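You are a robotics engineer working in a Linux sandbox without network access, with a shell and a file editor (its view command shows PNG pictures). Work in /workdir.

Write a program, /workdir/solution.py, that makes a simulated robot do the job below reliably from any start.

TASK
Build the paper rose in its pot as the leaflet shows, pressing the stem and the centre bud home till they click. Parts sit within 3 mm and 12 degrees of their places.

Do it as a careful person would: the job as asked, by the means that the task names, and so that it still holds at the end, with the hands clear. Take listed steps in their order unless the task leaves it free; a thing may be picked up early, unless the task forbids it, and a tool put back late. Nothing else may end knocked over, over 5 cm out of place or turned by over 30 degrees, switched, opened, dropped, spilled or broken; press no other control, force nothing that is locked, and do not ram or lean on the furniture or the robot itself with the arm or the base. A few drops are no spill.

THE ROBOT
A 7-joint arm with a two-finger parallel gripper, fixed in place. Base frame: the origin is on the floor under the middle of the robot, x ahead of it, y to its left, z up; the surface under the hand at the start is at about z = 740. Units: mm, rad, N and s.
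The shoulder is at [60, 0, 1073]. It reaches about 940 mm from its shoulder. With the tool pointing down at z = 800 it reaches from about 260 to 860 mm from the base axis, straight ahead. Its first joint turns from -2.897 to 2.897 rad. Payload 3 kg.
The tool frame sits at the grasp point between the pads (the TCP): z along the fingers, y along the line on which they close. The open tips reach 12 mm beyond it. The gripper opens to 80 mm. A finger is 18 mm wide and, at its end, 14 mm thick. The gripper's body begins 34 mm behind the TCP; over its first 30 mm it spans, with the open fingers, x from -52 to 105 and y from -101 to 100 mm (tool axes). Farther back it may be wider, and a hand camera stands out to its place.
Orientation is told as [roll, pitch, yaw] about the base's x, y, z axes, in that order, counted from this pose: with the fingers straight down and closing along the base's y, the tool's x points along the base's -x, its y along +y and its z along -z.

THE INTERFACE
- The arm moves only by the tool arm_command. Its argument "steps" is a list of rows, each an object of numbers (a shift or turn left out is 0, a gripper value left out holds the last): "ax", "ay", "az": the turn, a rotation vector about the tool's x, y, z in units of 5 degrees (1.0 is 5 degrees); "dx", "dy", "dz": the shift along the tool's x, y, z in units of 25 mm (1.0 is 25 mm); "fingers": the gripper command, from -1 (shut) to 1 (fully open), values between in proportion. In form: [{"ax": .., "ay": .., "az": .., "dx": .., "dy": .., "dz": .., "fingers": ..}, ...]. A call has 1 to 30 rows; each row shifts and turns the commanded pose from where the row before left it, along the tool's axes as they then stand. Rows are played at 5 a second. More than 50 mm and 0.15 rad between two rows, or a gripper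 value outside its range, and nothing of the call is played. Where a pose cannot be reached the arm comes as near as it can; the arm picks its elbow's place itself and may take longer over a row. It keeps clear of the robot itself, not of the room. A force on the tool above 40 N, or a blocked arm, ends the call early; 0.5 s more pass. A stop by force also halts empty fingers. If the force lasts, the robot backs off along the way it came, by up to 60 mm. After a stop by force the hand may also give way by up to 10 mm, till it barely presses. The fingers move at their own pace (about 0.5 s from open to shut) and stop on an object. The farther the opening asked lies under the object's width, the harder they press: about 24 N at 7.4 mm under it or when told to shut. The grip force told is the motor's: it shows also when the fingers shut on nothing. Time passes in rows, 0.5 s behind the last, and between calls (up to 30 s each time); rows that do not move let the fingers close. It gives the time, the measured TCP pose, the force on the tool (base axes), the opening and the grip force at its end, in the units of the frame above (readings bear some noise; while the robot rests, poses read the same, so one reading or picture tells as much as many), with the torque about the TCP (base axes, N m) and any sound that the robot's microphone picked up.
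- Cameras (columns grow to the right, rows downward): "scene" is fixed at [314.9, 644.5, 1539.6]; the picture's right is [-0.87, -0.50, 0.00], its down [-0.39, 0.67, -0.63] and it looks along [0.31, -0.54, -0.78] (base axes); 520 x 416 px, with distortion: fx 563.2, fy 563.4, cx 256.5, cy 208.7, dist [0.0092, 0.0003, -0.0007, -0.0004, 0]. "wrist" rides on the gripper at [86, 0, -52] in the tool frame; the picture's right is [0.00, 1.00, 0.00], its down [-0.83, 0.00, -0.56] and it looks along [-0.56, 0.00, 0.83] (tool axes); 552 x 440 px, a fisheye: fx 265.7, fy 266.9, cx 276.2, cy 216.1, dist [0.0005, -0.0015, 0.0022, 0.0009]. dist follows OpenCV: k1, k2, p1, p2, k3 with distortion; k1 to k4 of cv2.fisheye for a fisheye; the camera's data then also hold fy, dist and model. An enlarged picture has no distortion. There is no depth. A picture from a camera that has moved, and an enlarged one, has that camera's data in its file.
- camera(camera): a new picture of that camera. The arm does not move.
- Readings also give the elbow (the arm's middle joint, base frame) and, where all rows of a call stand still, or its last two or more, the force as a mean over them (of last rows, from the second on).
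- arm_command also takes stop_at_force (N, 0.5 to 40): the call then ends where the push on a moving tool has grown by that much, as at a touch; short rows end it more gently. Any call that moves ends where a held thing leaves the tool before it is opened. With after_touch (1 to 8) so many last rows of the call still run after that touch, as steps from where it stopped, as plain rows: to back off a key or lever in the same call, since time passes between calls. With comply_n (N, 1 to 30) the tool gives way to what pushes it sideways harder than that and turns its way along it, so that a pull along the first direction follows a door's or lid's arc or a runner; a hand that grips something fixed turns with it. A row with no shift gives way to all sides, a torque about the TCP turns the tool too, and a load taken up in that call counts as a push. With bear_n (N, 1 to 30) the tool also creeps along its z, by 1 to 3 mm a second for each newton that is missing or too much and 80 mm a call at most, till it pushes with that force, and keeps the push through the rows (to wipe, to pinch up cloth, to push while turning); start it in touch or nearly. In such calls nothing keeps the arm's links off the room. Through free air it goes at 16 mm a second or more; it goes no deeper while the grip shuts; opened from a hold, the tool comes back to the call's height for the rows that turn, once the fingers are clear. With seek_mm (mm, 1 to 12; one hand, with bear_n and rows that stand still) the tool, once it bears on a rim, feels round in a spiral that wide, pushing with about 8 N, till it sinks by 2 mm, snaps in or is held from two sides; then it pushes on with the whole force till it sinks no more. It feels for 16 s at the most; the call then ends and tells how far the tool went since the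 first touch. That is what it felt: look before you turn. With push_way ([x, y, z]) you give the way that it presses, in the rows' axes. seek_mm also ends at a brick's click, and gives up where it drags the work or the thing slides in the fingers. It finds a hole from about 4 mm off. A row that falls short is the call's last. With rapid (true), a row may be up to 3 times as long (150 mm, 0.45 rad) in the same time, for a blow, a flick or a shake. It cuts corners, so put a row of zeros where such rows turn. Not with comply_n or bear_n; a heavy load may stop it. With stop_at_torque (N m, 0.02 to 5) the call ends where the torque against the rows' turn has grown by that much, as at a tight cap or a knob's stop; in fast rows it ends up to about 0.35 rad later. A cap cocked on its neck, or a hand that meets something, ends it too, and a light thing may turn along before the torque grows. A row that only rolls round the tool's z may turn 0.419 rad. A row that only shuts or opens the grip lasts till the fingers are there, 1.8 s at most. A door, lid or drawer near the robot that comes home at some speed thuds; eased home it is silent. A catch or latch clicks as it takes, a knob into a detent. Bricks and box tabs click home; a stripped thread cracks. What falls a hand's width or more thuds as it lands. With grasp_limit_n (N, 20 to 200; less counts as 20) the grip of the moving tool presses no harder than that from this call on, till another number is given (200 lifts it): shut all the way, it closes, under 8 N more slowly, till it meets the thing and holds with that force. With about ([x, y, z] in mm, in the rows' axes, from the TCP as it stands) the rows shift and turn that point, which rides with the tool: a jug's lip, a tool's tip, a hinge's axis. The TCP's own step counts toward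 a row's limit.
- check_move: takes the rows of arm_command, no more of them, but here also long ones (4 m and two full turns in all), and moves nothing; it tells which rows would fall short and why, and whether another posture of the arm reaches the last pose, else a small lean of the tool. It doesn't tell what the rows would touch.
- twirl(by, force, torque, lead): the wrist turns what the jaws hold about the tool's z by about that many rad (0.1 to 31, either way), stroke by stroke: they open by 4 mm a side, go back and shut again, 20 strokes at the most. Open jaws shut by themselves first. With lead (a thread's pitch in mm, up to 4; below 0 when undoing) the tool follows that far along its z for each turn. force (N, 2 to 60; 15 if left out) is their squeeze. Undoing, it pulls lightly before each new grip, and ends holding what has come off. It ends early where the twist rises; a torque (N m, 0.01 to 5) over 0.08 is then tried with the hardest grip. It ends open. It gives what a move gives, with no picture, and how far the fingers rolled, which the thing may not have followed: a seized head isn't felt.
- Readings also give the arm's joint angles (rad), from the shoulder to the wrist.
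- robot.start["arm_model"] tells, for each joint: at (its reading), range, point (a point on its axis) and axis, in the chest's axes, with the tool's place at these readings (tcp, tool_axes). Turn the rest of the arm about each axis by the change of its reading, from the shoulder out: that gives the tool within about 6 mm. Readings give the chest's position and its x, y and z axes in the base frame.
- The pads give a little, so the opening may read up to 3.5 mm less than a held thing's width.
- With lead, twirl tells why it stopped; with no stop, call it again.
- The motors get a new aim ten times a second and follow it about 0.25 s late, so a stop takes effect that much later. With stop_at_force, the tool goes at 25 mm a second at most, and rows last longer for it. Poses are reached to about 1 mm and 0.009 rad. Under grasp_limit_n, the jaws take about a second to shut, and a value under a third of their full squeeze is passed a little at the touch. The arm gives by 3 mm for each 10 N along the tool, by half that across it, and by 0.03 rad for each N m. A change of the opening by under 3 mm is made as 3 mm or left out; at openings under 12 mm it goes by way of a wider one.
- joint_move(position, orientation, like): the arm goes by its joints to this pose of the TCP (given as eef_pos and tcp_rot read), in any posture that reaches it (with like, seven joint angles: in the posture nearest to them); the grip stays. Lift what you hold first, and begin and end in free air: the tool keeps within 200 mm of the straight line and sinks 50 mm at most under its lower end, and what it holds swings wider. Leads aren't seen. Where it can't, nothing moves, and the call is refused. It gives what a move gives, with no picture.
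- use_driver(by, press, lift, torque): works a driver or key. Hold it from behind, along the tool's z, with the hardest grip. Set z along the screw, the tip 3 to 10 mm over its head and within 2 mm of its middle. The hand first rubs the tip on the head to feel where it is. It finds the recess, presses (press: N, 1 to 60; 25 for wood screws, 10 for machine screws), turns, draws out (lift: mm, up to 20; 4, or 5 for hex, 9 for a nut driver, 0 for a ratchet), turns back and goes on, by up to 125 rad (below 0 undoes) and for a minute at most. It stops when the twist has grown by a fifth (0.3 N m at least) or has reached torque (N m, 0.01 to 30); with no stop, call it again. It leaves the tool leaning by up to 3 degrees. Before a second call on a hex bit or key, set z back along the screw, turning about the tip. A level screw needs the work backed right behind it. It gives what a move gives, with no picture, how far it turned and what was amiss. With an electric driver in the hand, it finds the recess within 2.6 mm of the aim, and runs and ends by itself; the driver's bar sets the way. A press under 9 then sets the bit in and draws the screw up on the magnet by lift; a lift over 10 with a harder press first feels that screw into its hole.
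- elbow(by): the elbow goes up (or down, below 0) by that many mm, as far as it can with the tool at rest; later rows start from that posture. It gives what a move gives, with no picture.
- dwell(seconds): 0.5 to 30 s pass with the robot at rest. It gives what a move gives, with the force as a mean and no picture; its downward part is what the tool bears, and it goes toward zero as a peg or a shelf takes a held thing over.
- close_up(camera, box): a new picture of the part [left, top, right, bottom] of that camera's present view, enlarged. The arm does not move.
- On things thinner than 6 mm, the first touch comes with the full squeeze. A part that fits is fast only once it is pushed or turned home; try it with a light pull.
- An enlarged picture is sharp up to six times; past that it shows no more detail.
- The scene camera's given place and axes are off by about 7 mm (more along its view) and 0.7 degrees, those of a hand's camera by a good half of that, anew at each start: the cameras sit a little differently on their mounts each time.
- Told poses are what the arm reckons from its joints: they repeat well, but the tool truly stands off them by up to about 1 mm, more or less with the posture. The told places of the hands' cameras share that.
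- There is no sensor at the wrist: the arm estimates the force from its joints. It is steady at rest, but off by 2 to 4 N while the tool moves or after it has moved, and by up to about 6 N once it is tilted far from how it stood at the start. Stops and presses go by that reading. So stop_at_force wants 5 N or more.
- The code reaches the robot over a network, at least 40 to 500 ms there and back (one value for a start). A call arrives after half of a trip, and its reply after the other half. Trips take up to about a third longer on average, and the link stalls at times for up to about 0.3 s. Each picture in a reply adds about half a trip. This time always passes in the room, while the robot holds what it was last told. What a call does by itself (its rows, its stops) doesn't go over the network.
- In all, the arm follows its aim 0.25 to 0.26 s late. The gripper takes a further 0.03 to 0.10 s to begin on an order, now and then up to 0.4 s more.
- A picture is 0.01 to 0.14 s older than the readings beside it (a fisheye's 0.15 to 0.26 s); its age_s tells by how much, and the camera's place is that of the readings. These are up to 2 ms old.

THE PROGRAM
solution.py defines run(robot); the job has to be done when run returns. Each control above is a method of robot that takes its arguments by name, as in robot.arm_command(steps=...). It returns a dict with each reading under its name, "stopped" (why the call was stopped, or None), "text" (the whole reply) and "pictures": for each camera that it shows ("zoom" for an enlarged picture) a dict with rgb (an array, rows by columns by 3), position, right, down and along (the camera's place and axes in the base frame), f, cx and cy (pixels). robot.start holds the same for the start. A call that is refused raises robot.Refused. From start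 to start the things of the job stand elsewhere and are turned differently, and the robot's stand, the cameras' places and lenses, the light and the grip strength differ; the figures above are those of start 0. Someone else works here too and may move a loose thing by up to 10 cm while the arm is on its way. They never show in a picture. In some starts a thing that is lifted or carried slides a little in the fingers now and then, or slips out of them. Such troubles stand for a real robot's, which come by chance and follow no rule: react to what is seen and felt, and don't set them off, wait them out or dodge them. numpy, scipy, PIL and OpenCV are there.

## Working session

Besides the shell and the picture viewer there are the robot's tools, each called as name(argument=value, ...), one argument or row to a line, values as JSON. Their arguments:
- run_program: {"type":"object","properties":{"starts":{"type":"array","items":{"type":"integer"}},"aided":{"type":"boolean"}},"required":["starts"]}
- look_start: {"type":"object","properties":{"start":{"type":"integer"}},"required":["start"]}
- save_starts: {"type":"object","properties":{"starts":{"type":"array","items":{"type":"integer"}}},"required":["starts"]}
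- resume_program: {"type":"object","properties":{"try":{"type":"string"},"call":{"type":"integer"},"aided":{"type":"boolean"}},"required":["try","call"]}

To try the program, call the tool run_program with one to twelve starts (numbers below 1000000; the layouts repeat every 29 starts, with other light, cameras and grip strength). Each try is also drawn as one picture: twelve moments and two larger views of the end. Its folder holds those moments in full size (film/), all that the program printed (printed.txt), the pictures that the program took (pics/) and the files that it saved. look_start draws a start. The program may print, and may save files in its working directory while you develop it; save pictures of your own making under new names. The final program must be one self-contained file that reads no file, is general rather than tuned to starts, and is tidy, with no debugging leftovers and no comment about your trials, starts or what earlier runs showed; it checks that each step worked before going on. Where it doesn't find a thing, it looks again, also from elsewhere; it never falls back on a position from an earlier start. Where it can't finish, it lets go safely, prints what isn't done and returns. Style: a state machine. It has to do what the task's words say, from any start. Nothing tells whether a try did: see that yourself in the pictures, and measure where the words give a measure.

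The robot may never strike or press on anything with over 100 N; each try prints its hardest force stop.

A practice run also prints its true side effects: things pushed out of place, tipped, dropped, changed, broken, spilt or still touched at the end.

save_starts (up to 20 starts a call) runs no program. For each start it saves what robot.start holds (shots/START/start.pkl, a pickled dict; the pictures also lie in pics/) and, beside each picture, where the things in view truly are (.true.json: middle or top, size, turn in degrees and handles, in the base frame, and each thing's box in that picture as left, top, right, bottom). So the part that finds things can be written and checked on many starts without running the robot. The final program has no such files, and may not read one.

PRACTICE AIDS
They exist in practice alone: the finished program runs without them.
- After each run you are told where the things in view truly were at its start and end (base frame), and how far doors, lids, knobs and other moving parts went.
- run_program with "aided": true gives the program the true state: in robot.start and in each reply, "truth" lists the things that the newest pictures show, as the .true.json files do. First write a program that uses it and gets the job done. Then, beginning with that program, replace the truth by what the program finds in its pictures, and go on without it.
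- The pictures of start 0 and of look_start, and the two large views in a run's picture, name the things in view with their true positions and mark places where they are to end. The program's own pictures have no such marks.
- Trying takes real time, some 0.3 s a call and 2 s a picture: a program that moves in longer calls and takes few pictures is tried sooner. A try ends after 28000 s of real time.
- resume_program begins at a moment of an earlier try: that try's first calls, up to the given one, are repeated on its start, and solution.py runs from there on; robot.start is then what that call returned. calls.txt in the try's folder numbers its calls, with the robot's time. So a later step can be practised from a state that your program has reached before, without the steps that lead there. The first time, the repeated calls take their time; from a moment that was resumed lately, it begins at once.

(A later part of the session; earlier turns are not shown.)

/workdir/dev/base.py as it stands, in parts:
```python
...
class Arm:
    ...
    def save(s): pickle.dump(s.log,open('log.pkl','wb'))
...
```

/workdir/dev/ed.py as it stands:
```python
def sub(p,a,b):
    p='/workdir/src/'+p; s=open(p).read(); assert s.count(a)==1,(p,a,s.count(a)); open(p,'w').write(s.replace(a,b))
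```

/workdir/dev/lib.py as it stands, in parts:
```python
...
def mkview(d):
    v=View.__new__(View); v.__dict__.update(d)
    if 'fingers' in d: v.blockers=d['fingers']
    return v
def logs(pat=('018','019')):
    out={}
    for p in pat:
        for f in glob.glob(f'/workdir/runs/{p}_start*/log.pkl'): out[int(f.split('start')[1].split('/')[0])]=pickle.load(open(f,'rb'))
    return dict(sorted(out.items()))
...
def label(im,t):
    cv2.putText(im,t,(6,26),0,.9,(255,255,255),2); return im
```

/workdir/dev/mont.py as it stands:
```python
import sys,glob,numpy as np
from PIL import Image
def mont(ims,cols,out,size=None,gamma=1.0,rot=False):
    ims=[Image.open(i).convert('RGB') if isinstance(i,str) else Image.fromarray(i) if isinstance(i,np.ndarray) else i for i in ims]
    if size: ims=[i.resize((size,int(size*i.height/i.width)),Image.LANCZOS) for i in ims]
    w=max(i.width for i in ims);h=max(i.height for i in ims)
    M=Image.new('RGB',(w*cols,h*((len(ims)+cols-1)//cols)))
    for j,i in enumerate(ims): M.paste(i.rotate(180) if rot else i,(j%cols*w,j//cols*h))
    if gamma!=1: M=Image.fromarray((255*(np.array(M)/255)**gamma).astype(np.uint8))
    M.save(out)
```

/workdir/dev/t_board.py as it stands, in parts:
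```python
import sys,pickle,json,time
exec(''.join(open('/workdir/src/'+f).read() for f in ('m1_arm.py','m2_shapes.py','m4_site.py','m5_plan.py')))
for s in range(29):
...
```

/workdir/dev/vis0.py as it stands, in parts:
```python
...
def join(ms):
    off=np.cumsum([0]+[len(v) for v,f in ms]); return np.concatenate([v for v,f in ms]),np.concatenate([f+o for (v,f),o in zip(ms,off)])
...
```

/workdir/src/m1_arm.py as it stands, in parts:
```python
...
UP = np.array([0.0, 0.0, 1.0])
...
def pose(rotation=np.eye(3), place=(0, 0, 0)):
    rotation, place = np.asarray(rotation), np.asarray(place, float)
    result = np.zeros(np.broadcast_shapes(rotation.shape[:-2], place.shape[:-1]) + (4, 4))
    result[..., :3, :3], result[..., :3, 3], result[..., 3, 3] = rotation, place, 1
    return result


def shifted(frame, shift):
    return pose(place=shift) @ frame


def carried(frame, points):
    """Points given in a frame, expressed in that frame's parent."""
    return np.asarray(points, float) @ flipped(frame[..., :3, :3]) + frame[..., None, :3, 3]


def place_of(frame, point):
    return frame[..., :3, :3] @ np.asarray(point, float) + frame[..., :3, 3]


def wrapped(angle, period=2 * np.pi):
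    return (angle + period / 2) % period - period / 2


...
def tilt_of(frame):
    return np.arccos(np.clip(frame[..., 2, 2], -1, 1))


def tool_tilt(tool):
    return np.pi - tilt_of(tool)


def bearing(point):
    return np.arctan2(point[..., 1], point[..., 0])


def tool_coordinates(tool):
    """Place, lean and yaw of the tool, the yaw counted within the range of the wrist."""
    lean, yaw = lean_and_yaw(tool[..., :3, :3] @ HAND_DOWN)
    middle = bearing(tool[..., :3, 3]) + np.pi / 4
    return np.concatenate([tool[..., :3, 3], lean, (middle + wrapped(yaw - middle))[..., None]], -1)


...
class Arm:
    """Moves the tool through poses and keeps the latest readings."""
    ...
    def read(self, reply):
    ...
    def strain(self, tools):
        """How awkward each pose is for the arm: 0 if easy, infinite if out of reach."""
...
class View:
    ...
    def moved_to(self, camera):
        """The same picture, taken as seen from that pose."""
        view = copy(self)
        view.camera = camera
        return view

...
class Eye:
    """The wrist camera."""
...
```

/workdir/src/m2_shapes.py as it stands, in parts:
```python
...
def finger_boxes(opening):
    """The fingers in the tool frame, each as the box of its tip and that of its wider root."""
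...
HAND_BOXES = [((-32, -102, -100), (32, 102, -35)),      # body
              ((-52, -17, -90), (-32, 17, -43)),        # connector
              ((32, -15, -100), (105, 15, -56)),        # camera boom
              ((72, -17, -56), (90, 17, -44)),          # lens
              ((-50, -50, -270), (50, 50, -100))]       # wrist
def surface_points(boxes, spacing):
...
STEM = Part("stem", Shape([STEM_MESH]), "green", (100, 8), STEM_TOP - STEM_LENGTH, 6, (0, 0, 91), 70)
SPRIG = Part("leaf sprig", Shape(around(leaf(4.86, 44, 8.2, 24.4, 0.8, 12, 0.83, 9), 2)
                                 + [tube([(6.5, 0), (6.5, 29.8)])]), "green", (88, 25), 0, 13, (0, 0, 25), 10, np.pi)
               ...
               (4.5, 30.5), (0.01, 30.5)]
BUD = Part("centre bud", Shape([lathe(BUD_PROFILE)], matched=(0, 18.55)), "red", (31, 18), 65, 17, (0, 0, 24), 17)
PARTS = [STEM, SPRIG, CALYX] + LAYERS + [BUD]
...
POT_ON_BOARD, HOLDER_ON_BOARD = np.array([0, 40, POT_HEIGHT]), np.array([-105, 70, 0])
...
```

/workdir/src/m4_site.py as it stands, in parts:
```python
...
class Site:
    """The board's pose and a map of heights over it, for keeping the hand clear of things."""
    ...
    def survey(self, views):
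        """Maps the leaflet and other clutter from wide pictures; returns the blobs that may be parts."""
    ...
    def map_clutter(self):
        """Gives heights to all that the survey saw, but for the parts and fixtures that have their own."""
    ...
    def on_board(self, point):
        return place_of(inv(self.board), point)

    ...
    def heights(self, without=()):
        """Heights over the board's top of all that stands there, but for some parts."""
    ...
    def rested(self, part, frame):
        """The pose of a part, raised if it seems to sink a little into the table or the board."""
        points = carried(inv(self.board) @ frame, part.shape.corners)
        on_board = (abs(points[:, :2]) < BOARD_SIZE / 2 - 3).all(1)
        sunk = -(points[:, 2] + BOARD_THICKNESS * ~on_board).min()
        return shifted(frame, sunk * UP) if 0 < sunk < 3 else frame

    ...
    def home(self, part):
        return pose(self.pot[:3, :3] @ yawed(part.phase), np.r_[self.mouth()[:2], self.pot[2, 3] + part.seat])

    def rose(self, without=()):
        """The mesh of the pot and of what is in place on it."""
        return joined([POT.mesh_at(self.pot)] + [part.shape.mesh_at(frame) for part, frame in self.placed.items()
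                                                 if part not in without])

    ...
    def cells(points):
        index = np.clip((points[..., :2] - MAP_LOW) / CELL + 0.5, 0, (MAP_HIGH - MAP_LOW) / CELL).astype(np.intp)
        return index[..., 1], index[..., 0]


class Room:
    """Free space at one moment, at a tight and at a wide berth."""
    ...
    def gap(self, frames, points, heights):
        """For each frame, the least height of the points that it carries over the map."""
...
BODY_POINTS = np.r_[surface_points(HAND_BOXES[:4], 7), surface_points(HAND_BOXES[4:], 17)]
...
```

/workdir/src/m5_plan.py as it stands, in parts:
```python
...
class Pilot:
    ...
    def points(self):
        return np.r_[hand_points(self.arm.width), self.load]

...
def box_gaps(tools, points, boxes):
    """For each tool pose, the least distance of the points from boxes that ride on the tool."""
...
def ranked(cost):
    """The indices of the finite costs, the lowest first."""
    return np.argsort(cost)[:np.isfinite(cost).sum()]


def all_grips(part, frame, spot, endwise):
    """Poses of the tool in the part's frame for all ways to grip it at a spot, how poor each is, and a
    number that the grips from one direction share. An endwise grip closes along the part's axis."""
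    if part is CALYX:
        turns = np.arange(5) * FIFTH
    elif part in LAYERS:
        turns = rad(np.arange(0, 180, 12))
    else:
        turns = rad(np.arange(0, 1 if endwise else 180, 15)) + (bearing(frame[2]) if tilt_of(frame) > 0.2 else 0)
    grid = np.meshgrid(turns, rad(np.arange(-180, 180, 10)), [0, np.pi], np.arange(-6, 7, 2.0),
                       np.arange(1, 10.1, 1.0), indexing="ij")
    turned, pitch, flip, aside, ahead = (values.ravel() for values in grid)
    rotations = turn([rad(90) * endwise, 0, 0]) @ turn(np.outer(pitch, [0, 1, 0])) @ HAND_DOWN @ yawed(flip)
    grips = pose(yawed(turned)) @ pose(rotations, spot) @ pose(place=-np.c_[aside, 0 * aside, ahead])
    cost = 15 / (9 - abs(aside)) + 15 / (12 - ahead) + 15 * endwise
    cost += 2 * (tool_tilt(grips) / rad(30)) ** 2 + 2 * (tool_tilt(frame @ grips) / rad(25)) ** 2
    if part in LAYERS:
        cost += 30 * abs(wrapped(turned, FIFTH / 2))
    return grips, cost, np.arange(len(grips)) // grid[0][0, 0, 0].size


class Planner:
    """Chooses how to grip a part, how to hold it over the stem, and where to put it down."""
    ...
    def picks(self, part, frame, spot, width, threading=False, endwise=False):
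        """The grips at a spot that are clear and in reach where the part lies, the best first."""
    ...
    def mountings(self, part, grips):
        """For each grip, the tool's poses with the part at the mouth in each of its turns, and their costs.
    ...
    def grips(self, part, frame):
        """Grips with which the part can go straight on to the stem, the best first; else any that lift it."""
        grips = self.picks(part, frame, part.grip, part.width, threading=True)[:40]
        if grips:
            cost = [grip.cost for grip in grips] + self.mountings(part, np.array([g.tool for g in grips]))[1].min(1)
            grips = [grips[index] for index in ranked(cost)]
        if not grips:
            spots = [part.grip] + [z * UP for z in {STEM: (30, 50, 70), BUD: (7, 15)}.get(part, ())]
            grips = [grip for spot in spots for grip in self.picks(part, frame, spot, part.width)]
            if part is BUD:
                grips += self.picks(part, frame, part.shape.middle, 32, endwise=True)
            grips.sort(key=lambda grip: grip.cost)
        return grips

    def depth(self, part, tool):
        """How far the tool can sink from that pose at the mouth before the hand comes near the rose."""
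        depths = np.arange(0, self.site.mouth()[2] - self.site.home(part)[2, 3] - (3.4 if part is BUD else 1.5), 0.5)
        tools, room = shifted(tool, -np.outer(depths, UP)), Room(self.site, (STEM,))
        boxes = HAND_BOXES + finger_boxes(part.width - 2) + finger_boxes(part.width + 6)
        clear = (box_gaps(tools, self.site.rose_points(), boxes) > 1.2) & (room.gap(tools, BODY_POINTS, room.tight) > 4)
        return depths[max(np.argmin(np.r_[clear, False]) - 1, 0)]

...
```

```bash
cd /workdir; sed -n 305,331p src/m4_site.py; sed -n 1,14p src/m5_plan.py; cat dev/lib.py; cat dev/t_plan.py; cat dev/ed.py; cat dev/d1.py | head -60
```

```text
        return index[..., 1], index[..., 0]


class Room:
    """Free space at one moment, at a tight and at a wide berth."""

    def __init__(self, site, without=()):
        self.site = site
        self.bare = site.heights(without)
        self.tight, self.wide = [cv2.dilate(self.bare, cv2.getStructuringElement(cv2.MORPH_ELLIPSE, (n, n)))
                                 for n in (3, 13)]

    def gap(self, frames, points, heights):
        """For each frame, the least height of the points that it carries over the map."""
        frames = (inv(self.site.board) @ frames).astype(np.float32)
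        gaps = []
        for first in range(0, len(frames), 200):
            local = carried(frames[first:first + 200], points)
            gaps.append((local[..., 2] - heights[self.site.cells(local)]).min(1))
        return np.concatenate(gaps) if gaps else np.zeros(0)


BODY_POINTS = np.r_[surface_points(HAND_BOXES[:4], 7), surface_points(HAND_BOXES[4:], 17)]


def hand_points(*openings):
    return np.concatenate([BODY_POINTS] + [surface_points(finger_boxes(opening), 3.7) for opening in openings])


# ---------------------------------------------------------------- ways and viewpoints

def tool_rotations(leans, yaws):
    """Tool rotations for every lean (level turn vector) and yaw."""
    return (turn(leans)[:, None] @ yawed(np.asarray(yaws)) @ HAND_DOWN).reshape(-1, 3, 3)


def outward_leans(point, degrees):
    """Leans that point the fingers away from the robot, or towards it if below 0."""
    return np.outer(rad(degrees), yawed(bearing(point)) @ [0, -1, 0])


import sys,pickle,json,time,glob,os
for _f in sorted(glob.glob('/workdir/src/m[1-6]*.py')): exec(compile(open(_f).read(),_f,'exec'))
from mont import mont
np.set_printoptions(suppress=True,linewidth=200)
def mkview(d):
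    v=View.__new__(View); v.__dict__.update(d)
    if 'fingers' in d: v.blockers=d['fingers']
    return v
def logs(pat=('018','019')):
    out={}
    for p in pat:
        for f in glob.glob(f'/workdir/runs/{p}_start*/log.pkl'): out[int(f.split('start')[1].split('/')[0])]=pickle.load(open(f,'rb'))
    return dict(sorted(out.items()))
TN={'stem':'rose stem','calyx':'green calyx'}
def tname(p): return TN.get(p.name,p.name)
class Plot:
    def __init__(s,x0,x1,y0,y1,n=700):
        s.r=(x0,x1,y0,y1); s.n=n; s.im=np.full((n,n,3),255,np.uint8)
        for v in np.arange(-4,4,.25):
            a=s.px(v,v); c=(150,150,150) if v%1==0 else (225,225,225)
            cv2.line(s.im,(a[0],0),(a[0],n),c); cv2.line(s.im,(0,a[1]),(n,a[1]),c); cv2.putText(s.im,'%g'%v,(a[0],n-4),0,.35,(0,0,0)); cv2.putText(s.im,'%g'%v,(0,a[1]),0,.35,(0,0,0))
    def px(s,x,y): x0,x1,y0,y1=s.r; return int((x-x0)/(x1-x0)*s.n),int((y1-y)/(y1-y0)*s.n)
    def dots(s,q,c,r=3):
        for x,y in np.reshape(q,(-1,2)): cv2.circle(s.im,s.px(x,y),r,c,-1)
COL=dict(zip([p.name for p in PARTS],[(0,0,0),(0,120,0),(0,255,0),(150,150,150),(230,190,0),(255,150,180),(220,0,200),(110,0,0),(255,0,0)]))

def drawn(shape,frame,view,gamma=.7):
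    o=Outline(shape,frame,view,7); im=(255*(view.rgb/255)**gamma).astype(np.uint8)
    for a,b in zip(o.pixels,o.weights): cv2.circle(im,tuple(np.round(a*8).astype(int)),10,(0,255,255) if b>.5 else (255,255,0),-1,cv2.LINE_AA,3)
    return im
def label(im,t):
    cv2.putText(im,t,(6,26),0,.9,(255,255,255),2); return im
from lib import *
from multiprocessing import Pool
H=pickle.load(open("corr.pkl","rb")); A=logs(); R=pickle.load(open('loc.pkl','rb'))
class Rb: start=pickle.load(open('/workdir/shots/0/start.pkl','rb'))
def sg(t): return np.degrees(tool_tilt(t))*np.sign(t[2,0])
def job(s):
    L=A[s]; site=Site(L['board']); site.survey([mkview(d).moved_to(d["camera"]@H[s]) for d in L["over"]]); arm=Arm(Rb); eye=Eye(arm); pl=Planner(arm,eye,site)
    site.loose={p:site.rested(p,R[s][p.name][0]) for p in PARTS[1:]}; site.loose[STEM]=site.board@pose(place=HOLDER_ON_BOARD); site.map_clutter(); o=[]
    t0=time.time()
    for p in PARTS:
        F=site.loose[p]; g=pl.grips(p,F); del site.loose[p]
        if not len(g): o.append(p.name[:3]+' NONE')
        else:
            G=g[0].tool; T,c=pl.mountings(p,G[None]); t=T[0,c[0].argmin()]; ct=place_of(inv(G),p.grip); d=pl.depth(p,t)
            if abs(sg(t))>15 or len(g)<8 or c.min()>5 or p is BUD: o.append('%s n%d p%+d t%+d(%.0f,%.0f) w%d c%.0f d%.1f'%(p.name[:3],len(g),sg(F@G),sg(t),ct[0],ct[2],g[0].width,c.min(),d))
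            if d<3 or np.isinf(c.min()):
                arm.width=g[0].width; D=pl.put_downs(p,inv(G)); o.append('PUT n%d t%+d tilt%d'%(len(D),sg(D[0]),np.degrees(tilt_of(D[0]@inv(G)))))
        site.placed[p]=site.home(p)
    print(s,' | '.join(o),'%.1fs'%(time.time()-t0),flush=True)
with Pool(2) as P: P.map(job,list(A),1)
def sub(p,a,b):
    p='/workdir/src/'+p; s=open(p).read(); assert s.count(a)==1,(p,a,s.count(a)); open(p,'w').write(s.replace(a,b))


import pickle, time
def run(robot):
    T={}
    class Spy:
        def __getattr__(s,n):
            a=getattr(robot,n)
            if n in('start','Refused'): return a
            def f(**k):
                r=a(**k)
                if n in('camera','close_up'):
                    for t in r.get('truth',[]): T[t['name']]=t
                return r
            return f
    for t in robot.start['truth']: T[t['name']]=t
    arm=Arm(Spy()); eye=Eye(arm); log={}
    def keep(tag,views): log[tag]=[dict(v.__dict__) for v in views]
    board=board_from_afar([View(robot.start['pictures']['scene'])],749)
    site=Site(board); pilot=Pilot(arm,eye,site); log['board0']=board
    keep('over',[pilot.overview(x,-60) for x in sorted((-220,0,220),key=lambda x:norm(place_of(board,(x,0,0))-arm.tool[:3,3]))])
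    st=np.array(T['rose stem']['centre']); R=board[:3,:3]
    site=Site(pose(R,st*[1,1,0]+749*UP-R@HOLDER_ON_BOARD)); pilot.site=site; log['board']=site.board
    names={'stem':'rose stem','calyx':'green calyx'}
    for p in PARTS:
        t=T.get(names.get(p.name,p.name))
        if t: site.loose[p.name]=(p,pose(yawed(rad(t['yaw'])),np.array(t['centre'])-p.shape.middle))
    pot=site.pot[:3,3]
    try:
        for k,turned in enumerate((0,90)):
            rot=tool_rotations(outward_leans(pot,[0,10]),[bearing(pot)+rad(turned)])
            keep('pot%d'%k,pilot.look(pot,62,pilot.viewpoints(pot,rot,[-12],[190],[-25,25])))
        rot=tool_rotations(outward_leans(pot,[0,10]),[bearing(pot)])
        keep('pot2',pilot.look(pot,62,pilot.viewpoints(pot,rot,[-12],[340],[0])))
        pilot.overview(0,-250) if False else None
        pilot.travel(pose(rot[0],place_of(site.board,(0,-330,130))))
        for w in (80,20):
            arm.set_opening(w); arm.settle(); keep('fingers%d'%w,[eye.zoom(arm.tool[:3,3],w/2+24)]); log['w%d'%w]=(arm.width,arm.tool.copy())
        arm.set_opening(80)
    except Setback as e: print('pot',e)
    for p in PARTS:
        t=T.get(names.get(p.name,p.name))
        if not t: print('missing',p.name); continue
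        t0=time.process_time()
        try: keep(p.name,pilot.look_twice(np.array(t['centre']),p.shape.radius+12))
        except Setback as e: print(p.name,e)
    log['truth']=T; log['mount']=eye.mount
    pickle.dump(log,open('log.pkl','wb'))
```

View /workdir/start0/pics/000_scene.png

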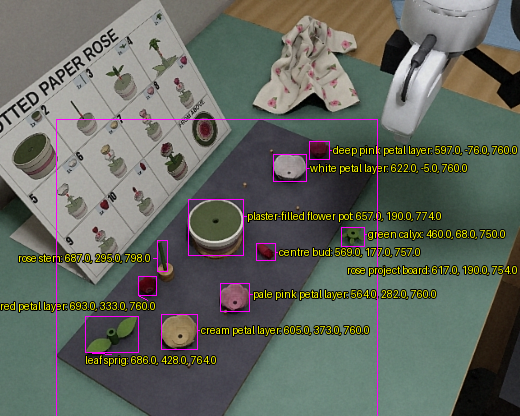

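```bash
cd /workdir/dev; ls; cat > t_bud.py <<'EOF'
from lib import *
from multiprocessing import Pool
H=pickle.load(open("corr.pkl","rb")); A=logs(); R=pickle.load(open('loc.pkl','rb'))
class Rb: start=pickle.load(open('/workdir/shots/0/start.pkl','rb'))
def sg(t): return np.degrees(tool_tilt(t))*np.sign(t[2,0])
def job(s):
    L=A[s]; site=Site(L['board']); site.survey([mkview(d).moved_to(d["camera"]@H[s]) for d in L["over"]]); arm=Arm(Rb); eye=Eye(arm); pl=Planner(arm,eye,site)
    site.loose={p:site.rested(p,R[s][p.name][0]) for p in PARTS[1:]}; site.loose[STEM]=site.board@pose(place=HOLDER_ON_BOARD); site.map_clutter(); o=[]
    for p in PARTS[:-1]: del site.loose[p]; site.placed[p]=site.home(p)
    p=BUD; F=site.loose[p]
    o.append('r%d b(%d,%d) ax%+d z%.1f tilt%d'%(norm(F[:2,3]),*site.on_board(F[:3,3])[:2],np.degrees(wrapped(bearing(F[:3,2])-bearing(F[:3,3]))),place_of(F,24*UP)[2],np.degrees(tilt_of(F))))
    for z,fl in ((24,17),(25,16),(26,16)):
        p.grip=(0,0,z); p.floor=fl
        g=pl.picks(p,F,p.grip,p.width,threading=True)
        if g:
            T,c=pl.mountings(p,np.array([x.tool for x in g])); k=np.argmin(c.min(1)+[x.cost for x in g]); G=g[k].tool; t=T[k,c[k].argmin()]; ct=place_of(inv(G),p.grip)
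            o.append('n%d/%d p%+d t%+d(%.0f,%.0f) c%.0f+%.0f d%.1f'%(len(g),np.isfinite(c.min(1)).sum(),sg(F@G),sg(t),ct[0],ct[2],g[k].cost,c[k].min(),pl.depth(p,t)))
        else: o.append('none')
    print(s,' | '.join(o),flush=True)
with Pool(2) as P: P.map(job,list(A),1)
EOF
OMP_NUM_THREADS=1 OPENBLAS_NUM_THREADS=1 python t_bud.py
```

```text
base.py
cal1.py
corr.pkl
cups.pkl
cups2.pkl
d1.py
e1.py
e2.py
e3.py
e4.py
e4b.py
e4c.py
e5.py
e6.py
e7.py
e8.py
ed.py
fitcup.py
fitcup2.py
fitrest.py
he.pkl
lib.py
loc.pkl
mont.py
off.py
p1.py
p2.py
p3.py
p4.py
rest.pkl
rest.txt
t_board.py
t_cal.py
t_cal2.py
t_col.py
t_loc.py
t_loc2.py
t_mask.py
t_mos.py
t_peg.py
t_peg2.py
t_plan.py
t_plan2.py
t_sur.py
vis0.py
0 r608 b(18,-33) ax+145 z757.6 tilt88 | none | none | none
2 r788 b(-62,44) ax+23 z758.1 tilt86 | none | none | none
4 r579 b(-44,-43) ax-77 z758.0 tilt86 | none | none | none
5 r631 b(-43,-79) ax-53 z758.0 tilt86 | n1/1 p-3 t-89(4,6) c28+9 d5.5 | n1/1 p-3 t-89(2,6) c27+10 d5.5 | n1/1 p-3 t-89(2,6) c27+9 d5.5
1 r653 b(29,-69) ax+0 z773.1 tilt0 | n54/54 p+0 t+0(0,5) c4+0 d4.5 | n54/54 p+0 t+0(0,3) c4+0 d3.5 | n54/54 p+0 t+0(0,2) c3+0 d3.5
8 r683 b(49,-33) ax-173 z757.6 tilt88 | none | none | none
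10 r569 b(51,-48) ax-56 z757.6 tilt88 | none | none | none
11 r693 b(32,-25) ax-93 z758.0 tilt86 | n3/3 p+36 t-49(2,10) c28+2 d5.5 | n4/4 p+46 t-39(-2,10) c28+2 d4.5 | n4/4 p+36 t-49(0,9) c23+2 d5.5
12 r715 b(-31,-72) ax-75 z757.9 tilt87 | none | none | none
16 r682 b(-60,-64) ax-58 z758.0 tilt86 | n1/1 p-3 t-89(4,6) c49+10 d5.5 | n1/1 p-3 t-89(2,6) c48+10 d5.5 | n1/1 p-3 t-89(2,6) c48+10 d5.5
18 r695 b(-84,-8) ax-105 z757.3 tilt89 | none | none | none
19 r666 b(-17,-65) ax+27 z757.9 tilt87 | none | none | none
26 r740 b(-19,-44) ax-166 z757.8 tilt87 | n7/7 p+27 t-59(4,10) c37+2 d5.5 | n9/9 p+27 t-59(0,10) c33+2 d5.5 | n9/9 p+27 t-59(0,9) c31+2 d5.5
28 r681 b(24,-45) ax-145 z757.7 tilt88 | none | none | none
```

```bash
cd /workdir/dev; cat > t_plan2.py <<'EOF'
from lib import *
H=pickle.load(open("corr.pkl","rb")); A=logs(); R=pickle.load(open('loc.pkl','rb'))
class Rb: start=pickle.load(open('/workdir/shots/0/start.pkl','rb'))
def sg(t): return np.degrees(tool_tilt(t))*np.sign(t[2,0])
def trace(self, part, frame, spot, width, threading=False, endwise=False):
        grips, cost, direction = all_grips(part, frame, spot, endwise)
        keep = tool_tilt(frame @ grips) < rad(56)
        def n(t): print('  ',t,len(set(direction[np.isfinite(cost)])),end='')
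        if threading:
            keep &= (carried(grips, FINGER_CORNERS)[..., 2].min(1) > part.floor - 0.01) & (tool_tilt(grips) < rad(101))
        grips, cost, direction = grips[keep], cost[keep], direction[keep]; n('floor')
        room, fingers = Room(self.site, (part, STEM)), finger_boxes(width + GAPE)
        tips = surface_points(fingers[::2] + finger_boxes(width)[::2], 5)
        gaps = room.gap(frame @ grips, tips[tips[:, 2] > 5], room.tight)
        cost += np.where(gaps > 0.6, 4 / np.maximum(gaps, 0.6), np.inf); n('tips')
        own = part.shape.points[:700]
        chosen, tries = [], np.zeros(direction.max(initial=0) + 1, int)
        for index in ranked(cost):
            if tries[direction[index]] < 12 and len(chosen) < 200:
                clear = box_gaps(grips[index][None], own, HAND_BOXES + fingers)[0] > 0.5
                tries[direction[index]] += 12 if clear else 1
                chosen += [index] * int(clear)
        grips, cost, direction = grips[chosen], cost[chosen], direction[chosen]; n('own')
        tools = frame @ grips
        for back in (0, 10, 20, APPROACH):
            ways = tools @ pose(place=-back * UP)
            cost[room.gap(ways, BODY_POINTS, room.tight) < 4] = np.inf; n('body')
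            cost[room.gap(ways, surface_points(fingers, 3.7), room.tight) < 0.3] = np.inf; n('fing')
        cost += np.maximum(self.arm.strain(tools), self.arm.strain(shifted(tools, 45 * UP))); n('reach'); print()
        return room
ims=[]
for s in map(int,sys.argv[1:]):
    L=A[s]; site=Site(L['board']); site.survey([mkview(d).moved_to(d["camera"]@H[s]) for d in L["over"]]); arm=Arm(Rb); eye=Eye(arm); pl=Planner(arm,eye,site)
    site.loose={p:site.rested(p,R[s][p.name][0]) for p in PARTS[1:]}; site.loose[STEM]=site.board@pose(place=HOLDER_ON_BOARD); site.map_clutter(); o=[]
    for p in PARTS[:-1]: del site.loose[p]; site.placed[p]=site.home(p)
    p=BUD; F=site.loose[p]; print(s)
    trace(pl,p,F,p.grip,p.width,True); trace(pl,p,F,15*UP,p.width); room=trace(pl,p,F,15*UP,32,False,True)
    h=site.heights(); im=cv2.applyColorMap(np.clip((h+9)*6,0,255).astype(np.uint8),cv2.COLORMAP_TURBO)[170:330,200:360][::-1,:,::-1]; ims.append(label(cv2.resize(im,None,fx=2.5,fy=2.5,interpolation=0),str(s)))
from PIL import Image
Image.fromarray(np.hstack(ims)).save('/tmp/h.png')
EOF
OMP_NUM_THREADS=1 python t_plan2.py 2 5 12 19
```

```text
2
   floor 80   tips 0   own 0   body 0   fing 0   body 0   fing 0   body 0   fing 0   body 0   fing 0   reach 0
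   floor 138   tips 22   own 22   body 0   fing 0   body 0   fing 0   body 0   fing 0   body 0   fing 0   reach 0
   floor 22   tips 0   own 0   body 0   fing 0   body 0   fing 0   body 0   fing 0   body 0   fing 0   reach 0
5
   floor 80   tips 10   own 10   body 1   fing 1   body 1   fing 1   body 1   fing 1   body 1   fing 1   reach 1
   floor 138   tips 22   own 22   body 8   fing 8   body 8   fing 8   body 8   fing 8   body 8   fing 8   reach 7
   floor 22   tips 22   own 22   body 1   fing 1   body 1   fing 1   body 1   fing 1   body 1   fing 1   reach 0
12
   floor 80   tips 10   own 10   body 0   fing 0   body 0   fing 0   body 0   fing 0   body 0   fing 0   reach 0
   floor 138   tips 22   own 22   body 7   fing 7   body 7   fing 7   body 7   fing 7   body 7   fing 7   reach 6
   floor 22   tips 22   own 22   body 10   fing 10   body 10   fing 10   body 10   fing 10   body 10   fing 10   reach 9
19
   floor 80   tips 10   own 10   body 0   fing 0   body 0   fing 0   body 0   fing 0   body 0   fing 0   reach 0
   floor 138   tips 22   own 22   body 6   fing 6   body 6   fing 6   body 6   fing 6   body 6   fing 6   reach 4
   floor 22   tips 22   own 22   body 1   fing 1   body 1   fing 1   body 1   fing 1   body 1   fing 1   reach 1
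```

View /tmp/h.png

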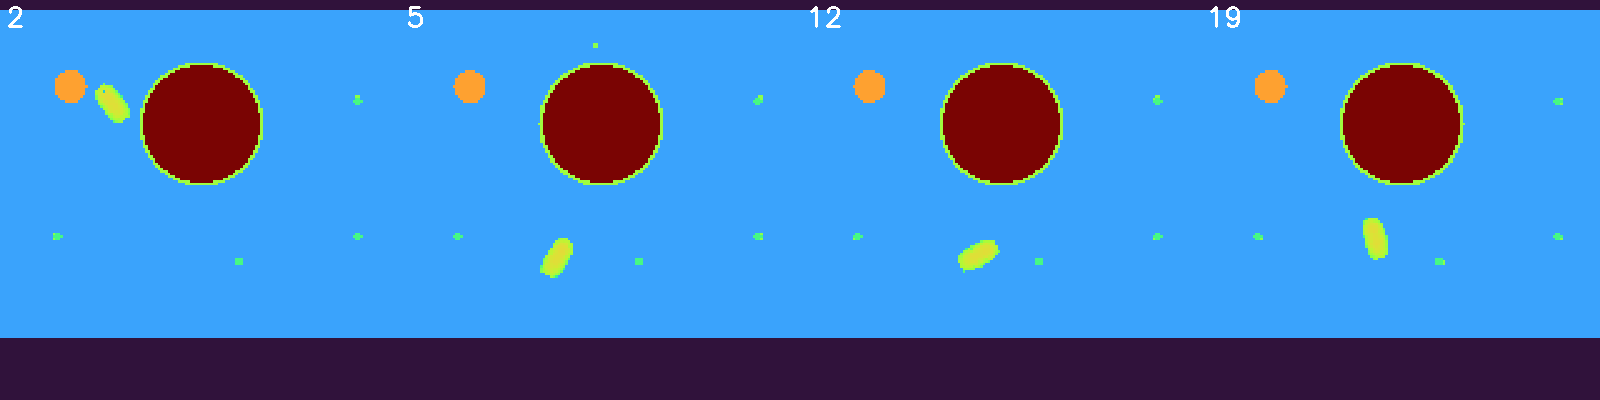

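```bash
cd /workdir/dev; python - <<'EOF'
s=open('t_plan2.py').read()
s=s[:s.index('ims=[]')]+'''ims=[]
for s,p,k in ((2,BUD,1),(28,SPRIG,1),(10,SPRIG,1)):
    L=A[s]; site=Site(L['board']); site.survey([mkview(d).moved_to(d["camera"]@H[s]) for d in L["over"]]); arm=Arm(Rb); eye=Eye(arm); pl=Planner(arm,eye,site)
    site.loose={p:site.rested(p,R[s][p.name][0]) for p in PARTS[1:]}; site.loose[STEM]=site.board@pose(place=HOLDER_ON_BOARD); site.map_clutter(); o=[]
    for q in PARTS[:k]: del site.loose[q]; site.placed[q]=site.home(q)
    F=site.loose[p]; print(s,F[:3].round(2),site.on_board(F[:3,3]),norm(F[:2,3]),np.degrees(bearing(F[:3,3])))
    trace(pl,p,F,p.grip,p.width,True); trace(pl,p,F,15*UP,p.width);trace(pl,p,F,5*UP,p.width); room=trace(pl,p,F,15*UP,32,False,True)
    h=site.heights(); c=site.cells(site.on_board(F[:3,3])); im=cv2.applyColorMap(np.clip((h+9)*6,0,255).astype(np.uint8),cv2.COLORMAP_TURBO)[c[0]-80:c[0]+80,c[1]-80:c[1]+80][::-1,:,::-1]; ims.append(label(cv2.resize(im,None,fx=2.5,fy=2.5,interpolation=0),str(s)))
from PIL import Image
Image.fromarray(np.hstack(ims)).save('/tmp/h.png')
'''
open('t_plan3.py','w').write(s)
EOF
OMP_NUM_THREADS=1 python t_plan3.py
```

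```text
2 [[  0.98  -0.17   0.12 395.39]
 [ -0.11   0.09   0.99 681.64]
 [ -0.17  -0.98   0.07 756.47]] [-62.03747243  44.56563848   7.47114245] 788.0129490814406 59.88341456317144
   floor 80   tips 0   own 0   body 0   fing 0   body 0   fing 0   body 0   fing 0   body 0   fing 0   reach 0
   floor 138   tips 22   own 22   body 2   fing 2   body 2   fing 2   body 2   fing 2   body 2   fing 2   reach 0
   floor 138   tips 0   own 0   body 0   fing 0   body 0   fing 0   body 0   fing 0   body 0   fing 0   reach 0
   floor 22   tips 0   own 0   body 0   fing 0   body 0   fing 0   body 0   fing 0   body 0   fing 0   reach 0
28 [[  0.77   0.23  -0.6  182.47]
 [  0.64  -0.27   0.72 822.47]
 [  0.    -0.94  -0.35 756.99]] [-312.17995171   -6.40834464    7.98872748] 842.4680304059223 77.49099011731904
   floor 58   tips 10   own 6   body 6   fing 6   body 6   fing 6   body 6   fing 6   body 6   fing 6   reach 0
   floor 154   tips 66   own 0   body 0   fing 0   body 0   fing 0   body 0   fing 0   body 0   fing 0   reach 0
   floor 154   tips 82   own 10   body 8   fing 8   body 8   fing 8   body 8   fing 8   body 8   fing 8   reach 0
   floor 22   tips 0   own 0   body 0   fing 0   body 0   fing 0   body 0   fing 0   body 0   fing 0   reach 0
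10 [[  0.26   0.34  -0.91 473.58]
 [  0.97  -0.09   0.24 242.5 ]
 [  0.    -0.94  -0.35 756.96]] [-152.50328991 -143.41861341    7.95678811] 532.0593720118976 27.115285606660112
   floor 58   tips 10   own 6   body 6   fing 6   body 6   fing 6   body 6   fing 6   body 6   fing 6   reach 4
   floor 154   tips 66   own 0   body 0   fing 0   body 0   fing 0   body 0   fing 0   body 0   fing 0   reach 0
   floor 154   tips 86   own 16   body 8   fing 8   body 8   fing 8   body 8   fing 8   body 8   fing 8   reach 6
   floor 22   tips 0   own 0   body 0   fing 0   body 0   fing 0   body 0   fing 0   body 0   fing 0   reach 0
```

View /tmp/h.png

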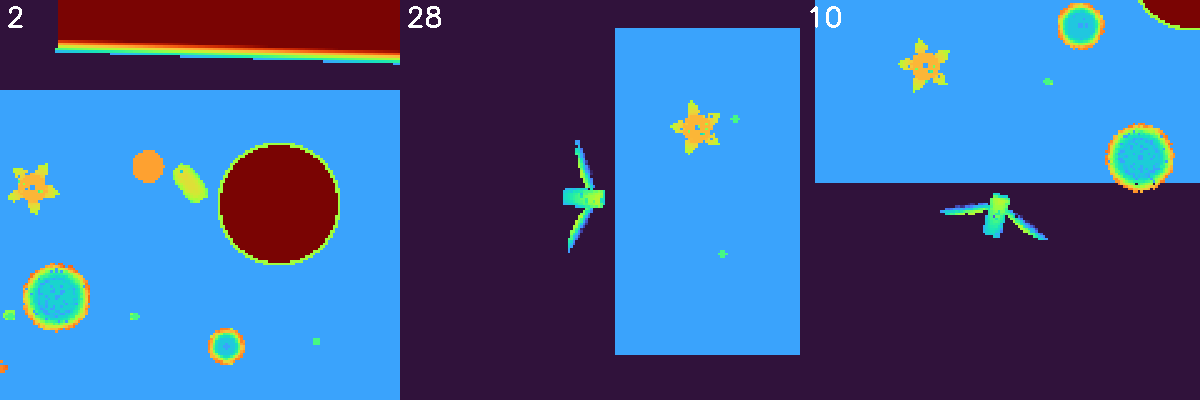

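```bash
cd /workdir/dev; python - <<'EOF'
s=open('t_plan3.py').read()
s=s.replace("        cost += np.maximum(self.arm.strain","""        ok=np.isfinite(cost); print()
        for t,g,a,b in zip(tools[ok],grips[ok],self.arm.strain(tools[ok]),self.arm.strain(shifted(tools[ok],45*UP))):
            w=place_of(t,-210*UP); print('      p%+d tau%d yaw%d wrist r%d z%d d%d'%(sg(t),np.degrees(tool_tilt(g)),np.degrees(tool_coordinates(t)[6]-bearing(t[:3,3])),norm(w[:2]),w[2],norm(w-[60,0,1073])),place_of(inv(g),spot).round(),a,b)
        cost += np.maximum(self.arm.strain""").replace("((2,BUD,1),(28,SPRIG,1),(10,SPRIG,1))","((2,BUD,1),(28,SPRIG,1))")
open('t_plan3.py','w').write(s)
EOF
OMP_NUM_THREADS=1 python t_plan3.py | grep -v "body 0   fing 0   body 0"; python - <<'EOF'
import pickle,numpy as np
np.set_printoptions(suppress=True,precision=3)
m=pickle.load(open('/workdir/shots/0/start.pkl','rb'))['arm_model']
for k,v in m.items(): print(k,np.array(v).tolist())
EOF
```

```text
2 [[  0.98  -0.17   0.12 395.39]
 [ -0.11   0.09   0.99 681.64]
 [ -0.17  -0.98   0.07 756.47]] [-62.03747243  44.56563848   7.47114245] 788.0129490814406 59.88341456317144
   reach 0
   floor 138   tips 22   own 22   body 2   fing 2   body 2   fing 2   body 2   fing 2   body 2   fing 2
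      p+16 tau70 yaw22 wrist r860 z966 d840 [2. 0. 8.] inf inf
      p-16 tau70 yaw202 wrist r860 z966 d840 [-2.  0.  8.] inf inf
   reach 0
   reach 0
   reach 0
28 [[  0.77   0.23  -0.6  182.47]
 [  0.64  -0.27   0.72 822.47]
 [  0.    -0.94  -0.35 756.99]] [-312.17995171   -6.40834464    7.98872748] 842.4680304059223 77.49099011731904
   floor 58   tips 10   own 6   body 6   fing 6   body 6   fing 6   body 6   fing 6   body 6   fing 6
      p+20 tau89 yaw50 wrist r908 z952 d910 [2. 0. 9.] inf inf
      p-20 tau89 yaw-129 wrist r908 z952 d910 [-2. -0.  9.] inf inf
      p+30 tau79 yaw50 wrist r932 z936 d938 [ 2. -0. 10.] inf inf
      p-30 tau79 yaw-129 wrist r932 z936 d938 [-2. -0. 10.] inf inf
      p+10 tau99 yaw50 wrist r885 z961 d884 [4. 0. 8.] inf inf
      p-10 tau99 yaw-129 wrist r885 z961 d884 [-4. -0.  8.] inf inf
   reach 0
   reach 0
   floor 154   tips 82   own 10   body 8   fing 8   body 8   fing 8   body 8   fing 8   body 8   fing 8
      p+33 tau80 yaw53 wrist r871 z937 d879 [-6.  0.  6.] inf inf
      p-33 tau80 yaw-126 wrist r871 z937 d879 [ 6. -0.  6.] inf inf
      p-25 tau89 yaw-125 wrist r848 z953 d852 [ 4. -0.  8.] inf inf
      p+25 tau89 yaw54 wrist r848 z953 d852 [-4.  0.  8.] inf inf
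      p-33 tau79 yaw-129 wrist r953 z939 d955 [ 6. -0.  8.] inf inf
      p+33 tau79 yaw50 wrist r953 z939 d955 [-6.  0.  8.] inf inf
      p-25 tau89 yaw-130 wrist r933 z954 d931 [ 4. -0.  9.] inf inf
      p+25 tau89 yaw49 wrist r933 z954 d931 [-4.  0.  9.] inf inf
   reach 0
   reach 0
at [0.27088, -0.59847, 0.00942, 2.607, 0.00593, 1.13516, 0.27611]
range [[-2.86234, 2.86234], [-1.72788, 1.72788], [-2.86234, 2.86234], [0.10472, 3.03687], [-2.86234, 2.86234], [-0.57596, 3.12414], [-3.64774, 2.07694]]
point [[60.0, 0.0, 0.0], [60.0, 0.0, 0.0], [-111.5, -47.6, 261.1], [-46.1, -28.7, 307.6], [322.1, 76.2, 219.5], [322.1, 76.2, 219.5], [406.5, 100.1, 112.3]]
axis [[0.0, 0.0, 1.0], [-0.2675, 0.9635, 0.0], [-0.5429, -0.1507, 0.8262], [-0.275, 0.9614, -0.0053], [0.8714, 0.2469, -0.4239], [-0.2726, 0.9621, 0.0], [-0.002, -0.0005, -1.0]]
slides [False, False, False, False, False, False, False]
tcp [406.3, 100.0, 12.3]
tool_axes [[-1.0, 0.0, 0.002], [0.0, 1.0, -0.0005], [-0.002, -0.0005, -1.0]]
```

```bash
cd /workdir/dev; python - <<'EOF'
from ed import sub
sub('m5_plan.py','''        chosen, tries = [], np.zeros(direction.max(initial=0) + 1, int)
        for index in ranked(cost):
            if tries[direction[index]] < 12 and len(chosen) < 200:
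                clear = box_gaps(grips[index][None], own, HAND_BOXES + fingers)[0] > 0.5
                tries[direction[index]] += 12 if clear else 1
                chosen += [index] * int(clear)
        grips, cost = grips[chosen], cost[chosen]
''','''        best = {}
        for index in ranked(cost):
            if direction[index] not in best and len(best) < 300:
                if box_gaps(grips[index][None], own, HAND_BOXES + fingers)[0] > 0.5:
                    best[direction[index]] = index
        grips, cost = grips[list(best.values())], cost[list(best.values())]
''')
sub('m5_plan.py','''            cost[room.gap(ways, BODY_POINTS, room.tight) < 4] = np.inf
''','''            gaps = room.gap(ways, BODY_POINTS, room.tight)
            cost += np.where(gaps > 1.5, 30 / np.maximum(gaps, 1.5), np.inf)
''')
sub('m5_plan.py',"rad(np.arange(-180, 180, 10)), [0, np.pi]","rad(np.arange(-180, 180, 5)), [0, np.pi]")
sub('m5_plan.py',"{STEM: (30, 50, 70), BUD: (7, 15)}","{STEM: (30, 50, 70), SPRIG: (4,), BUD: (7, 15)}")
sub('m2_shapes.py',"(31, 18), 65, 17, (0, 0, 24), 17)","(31, 18), 65, 17, (0, 0, 25), 16)")
sub('m4_site.py','''    def rose(self, without=()):''','''    def before_last(self):
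        """The site as it will be when all parts but the last are in place."""
        site = copy(self)
        site.placed = {part: self.home(part) for part in PARTS[:-1]}
        site.loose = {}
        return site

    def rose(self, without=()):''')
s=open('t_plan.py').read()
s=s.replace("        site.placed[p]=site.home(p)\n","""        site.placed[p]=site.home(p)
        if p is STEM and not Planner(arm,eye,site.before_last()).grips(BUD,site.loose[BUD]):
            g=pl.grips(BUD,site.loose[BUD]); o.append('EARLY n%d'%len(g)+(' p%+d c%.0f'%(sg(site.loose[BUD]@g[0].tool),g[0].cost) if g else ''))
""")
open('t_plan.py','w').write(s)
EOF
OMP_NUM_THREADS=1 OPENBLAS_NUM_THREADS=1 python t_plan.py
```

```text
1 cen n40 p+0 t+0(0,3) w17 c0 d3.5 13.6s
0 red n40 p+19 t+20(0,8) w27 c0 d5.5 | cen n17 p-18 t+70(11,5) w17 c4 d0.0 | PUT n983 t-20 tilt90 16.3s
2 EARLY n0 | cen NONE 13.7s
4 dee n40 p+25 t+24(-0,7) w35 c1 d6.5 | cen n26 p+23 t+109(15,14) w17 cinf d0.0 | PUT n993 t+20 tilt90 13.7s
5 whi n40 p+8 t-20(-0,3) w61 c0 d22.0 | cen n3 p-3 t-89(2,6) w17 c10 d5.5 9.8s
8 lea n20 p-20 t-20(2,7) w13 c0 d67.5 | red n40 p-9 t+54(-4,7) w27 c3 d5.5 | cen n28 p-18 t+70(11,5) w17 c4 d0.0 | PUT n976 t-20 tilt90 12.3s
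10 lea n4 p+25 t-85(2,9) w13 c32 d33.5 | cen n8 p-10 t-90(-0,8) w32 cinf d0.0 | PUT n852 t+0 tilt90 11.4s
11 cre n40 p+13 t-24(0,5) w52 c1 d11.0 | cen n8 p+41 t-45(-0,9) w17 c2 d5.5 11.1s
12 lea n2 p-29 t-29(0,1) w13 c2 d63.5 | whi n40 p-13 t+19(-0,3) w61 c2 d22.0 | cen n53 p+12 t+99(18,11) w17 c21 d0.0 | PUT n848 t+9 tilt90 12.1s
16 cal n32 p-20 t-20(-9,9) w41 c0 d42.0 | cre n40 p+16 t-20(-0,4) w52 c0 d11.0 | cen n2 p-3 t-89(2,6) w17 c10 d5.5 10.3s
18 cre n40 p+20 t-20(-0,4) w52 c0 d11.0 | cen n14 p+40 t+130(10,20) w17 cinf d0.0 | PUT n1020 t+39 tilt90 13.3s
19 cre n40 p-24 t-24(0,5) w52 c0 d13.5 | red n40 p-2 t-59(4,7) w27 c2 d5.5 | cen n25 p-7 t-95(-18,9) w17 cinf d0.0 | PUT n776 t-4 tilt90 11.9s
26 ste n40 p-20 t-20(0,1) w6 c0 d19.0 | cen n19 p+22 t-65(2,9) w17 c2 d5.5 10.7s
28 lea n15 p-16 t-119(-20,19) w13 cinf d0.0 | PUT n1122 t-34 tilt84 | cal n25 p-15 t-15(-10,9) w41 c0 d42.0 | cen n11 p-13 t+75(17,3) w17 c7 d0.0 | PUT n895 t-15 tilt90 12.2s
```

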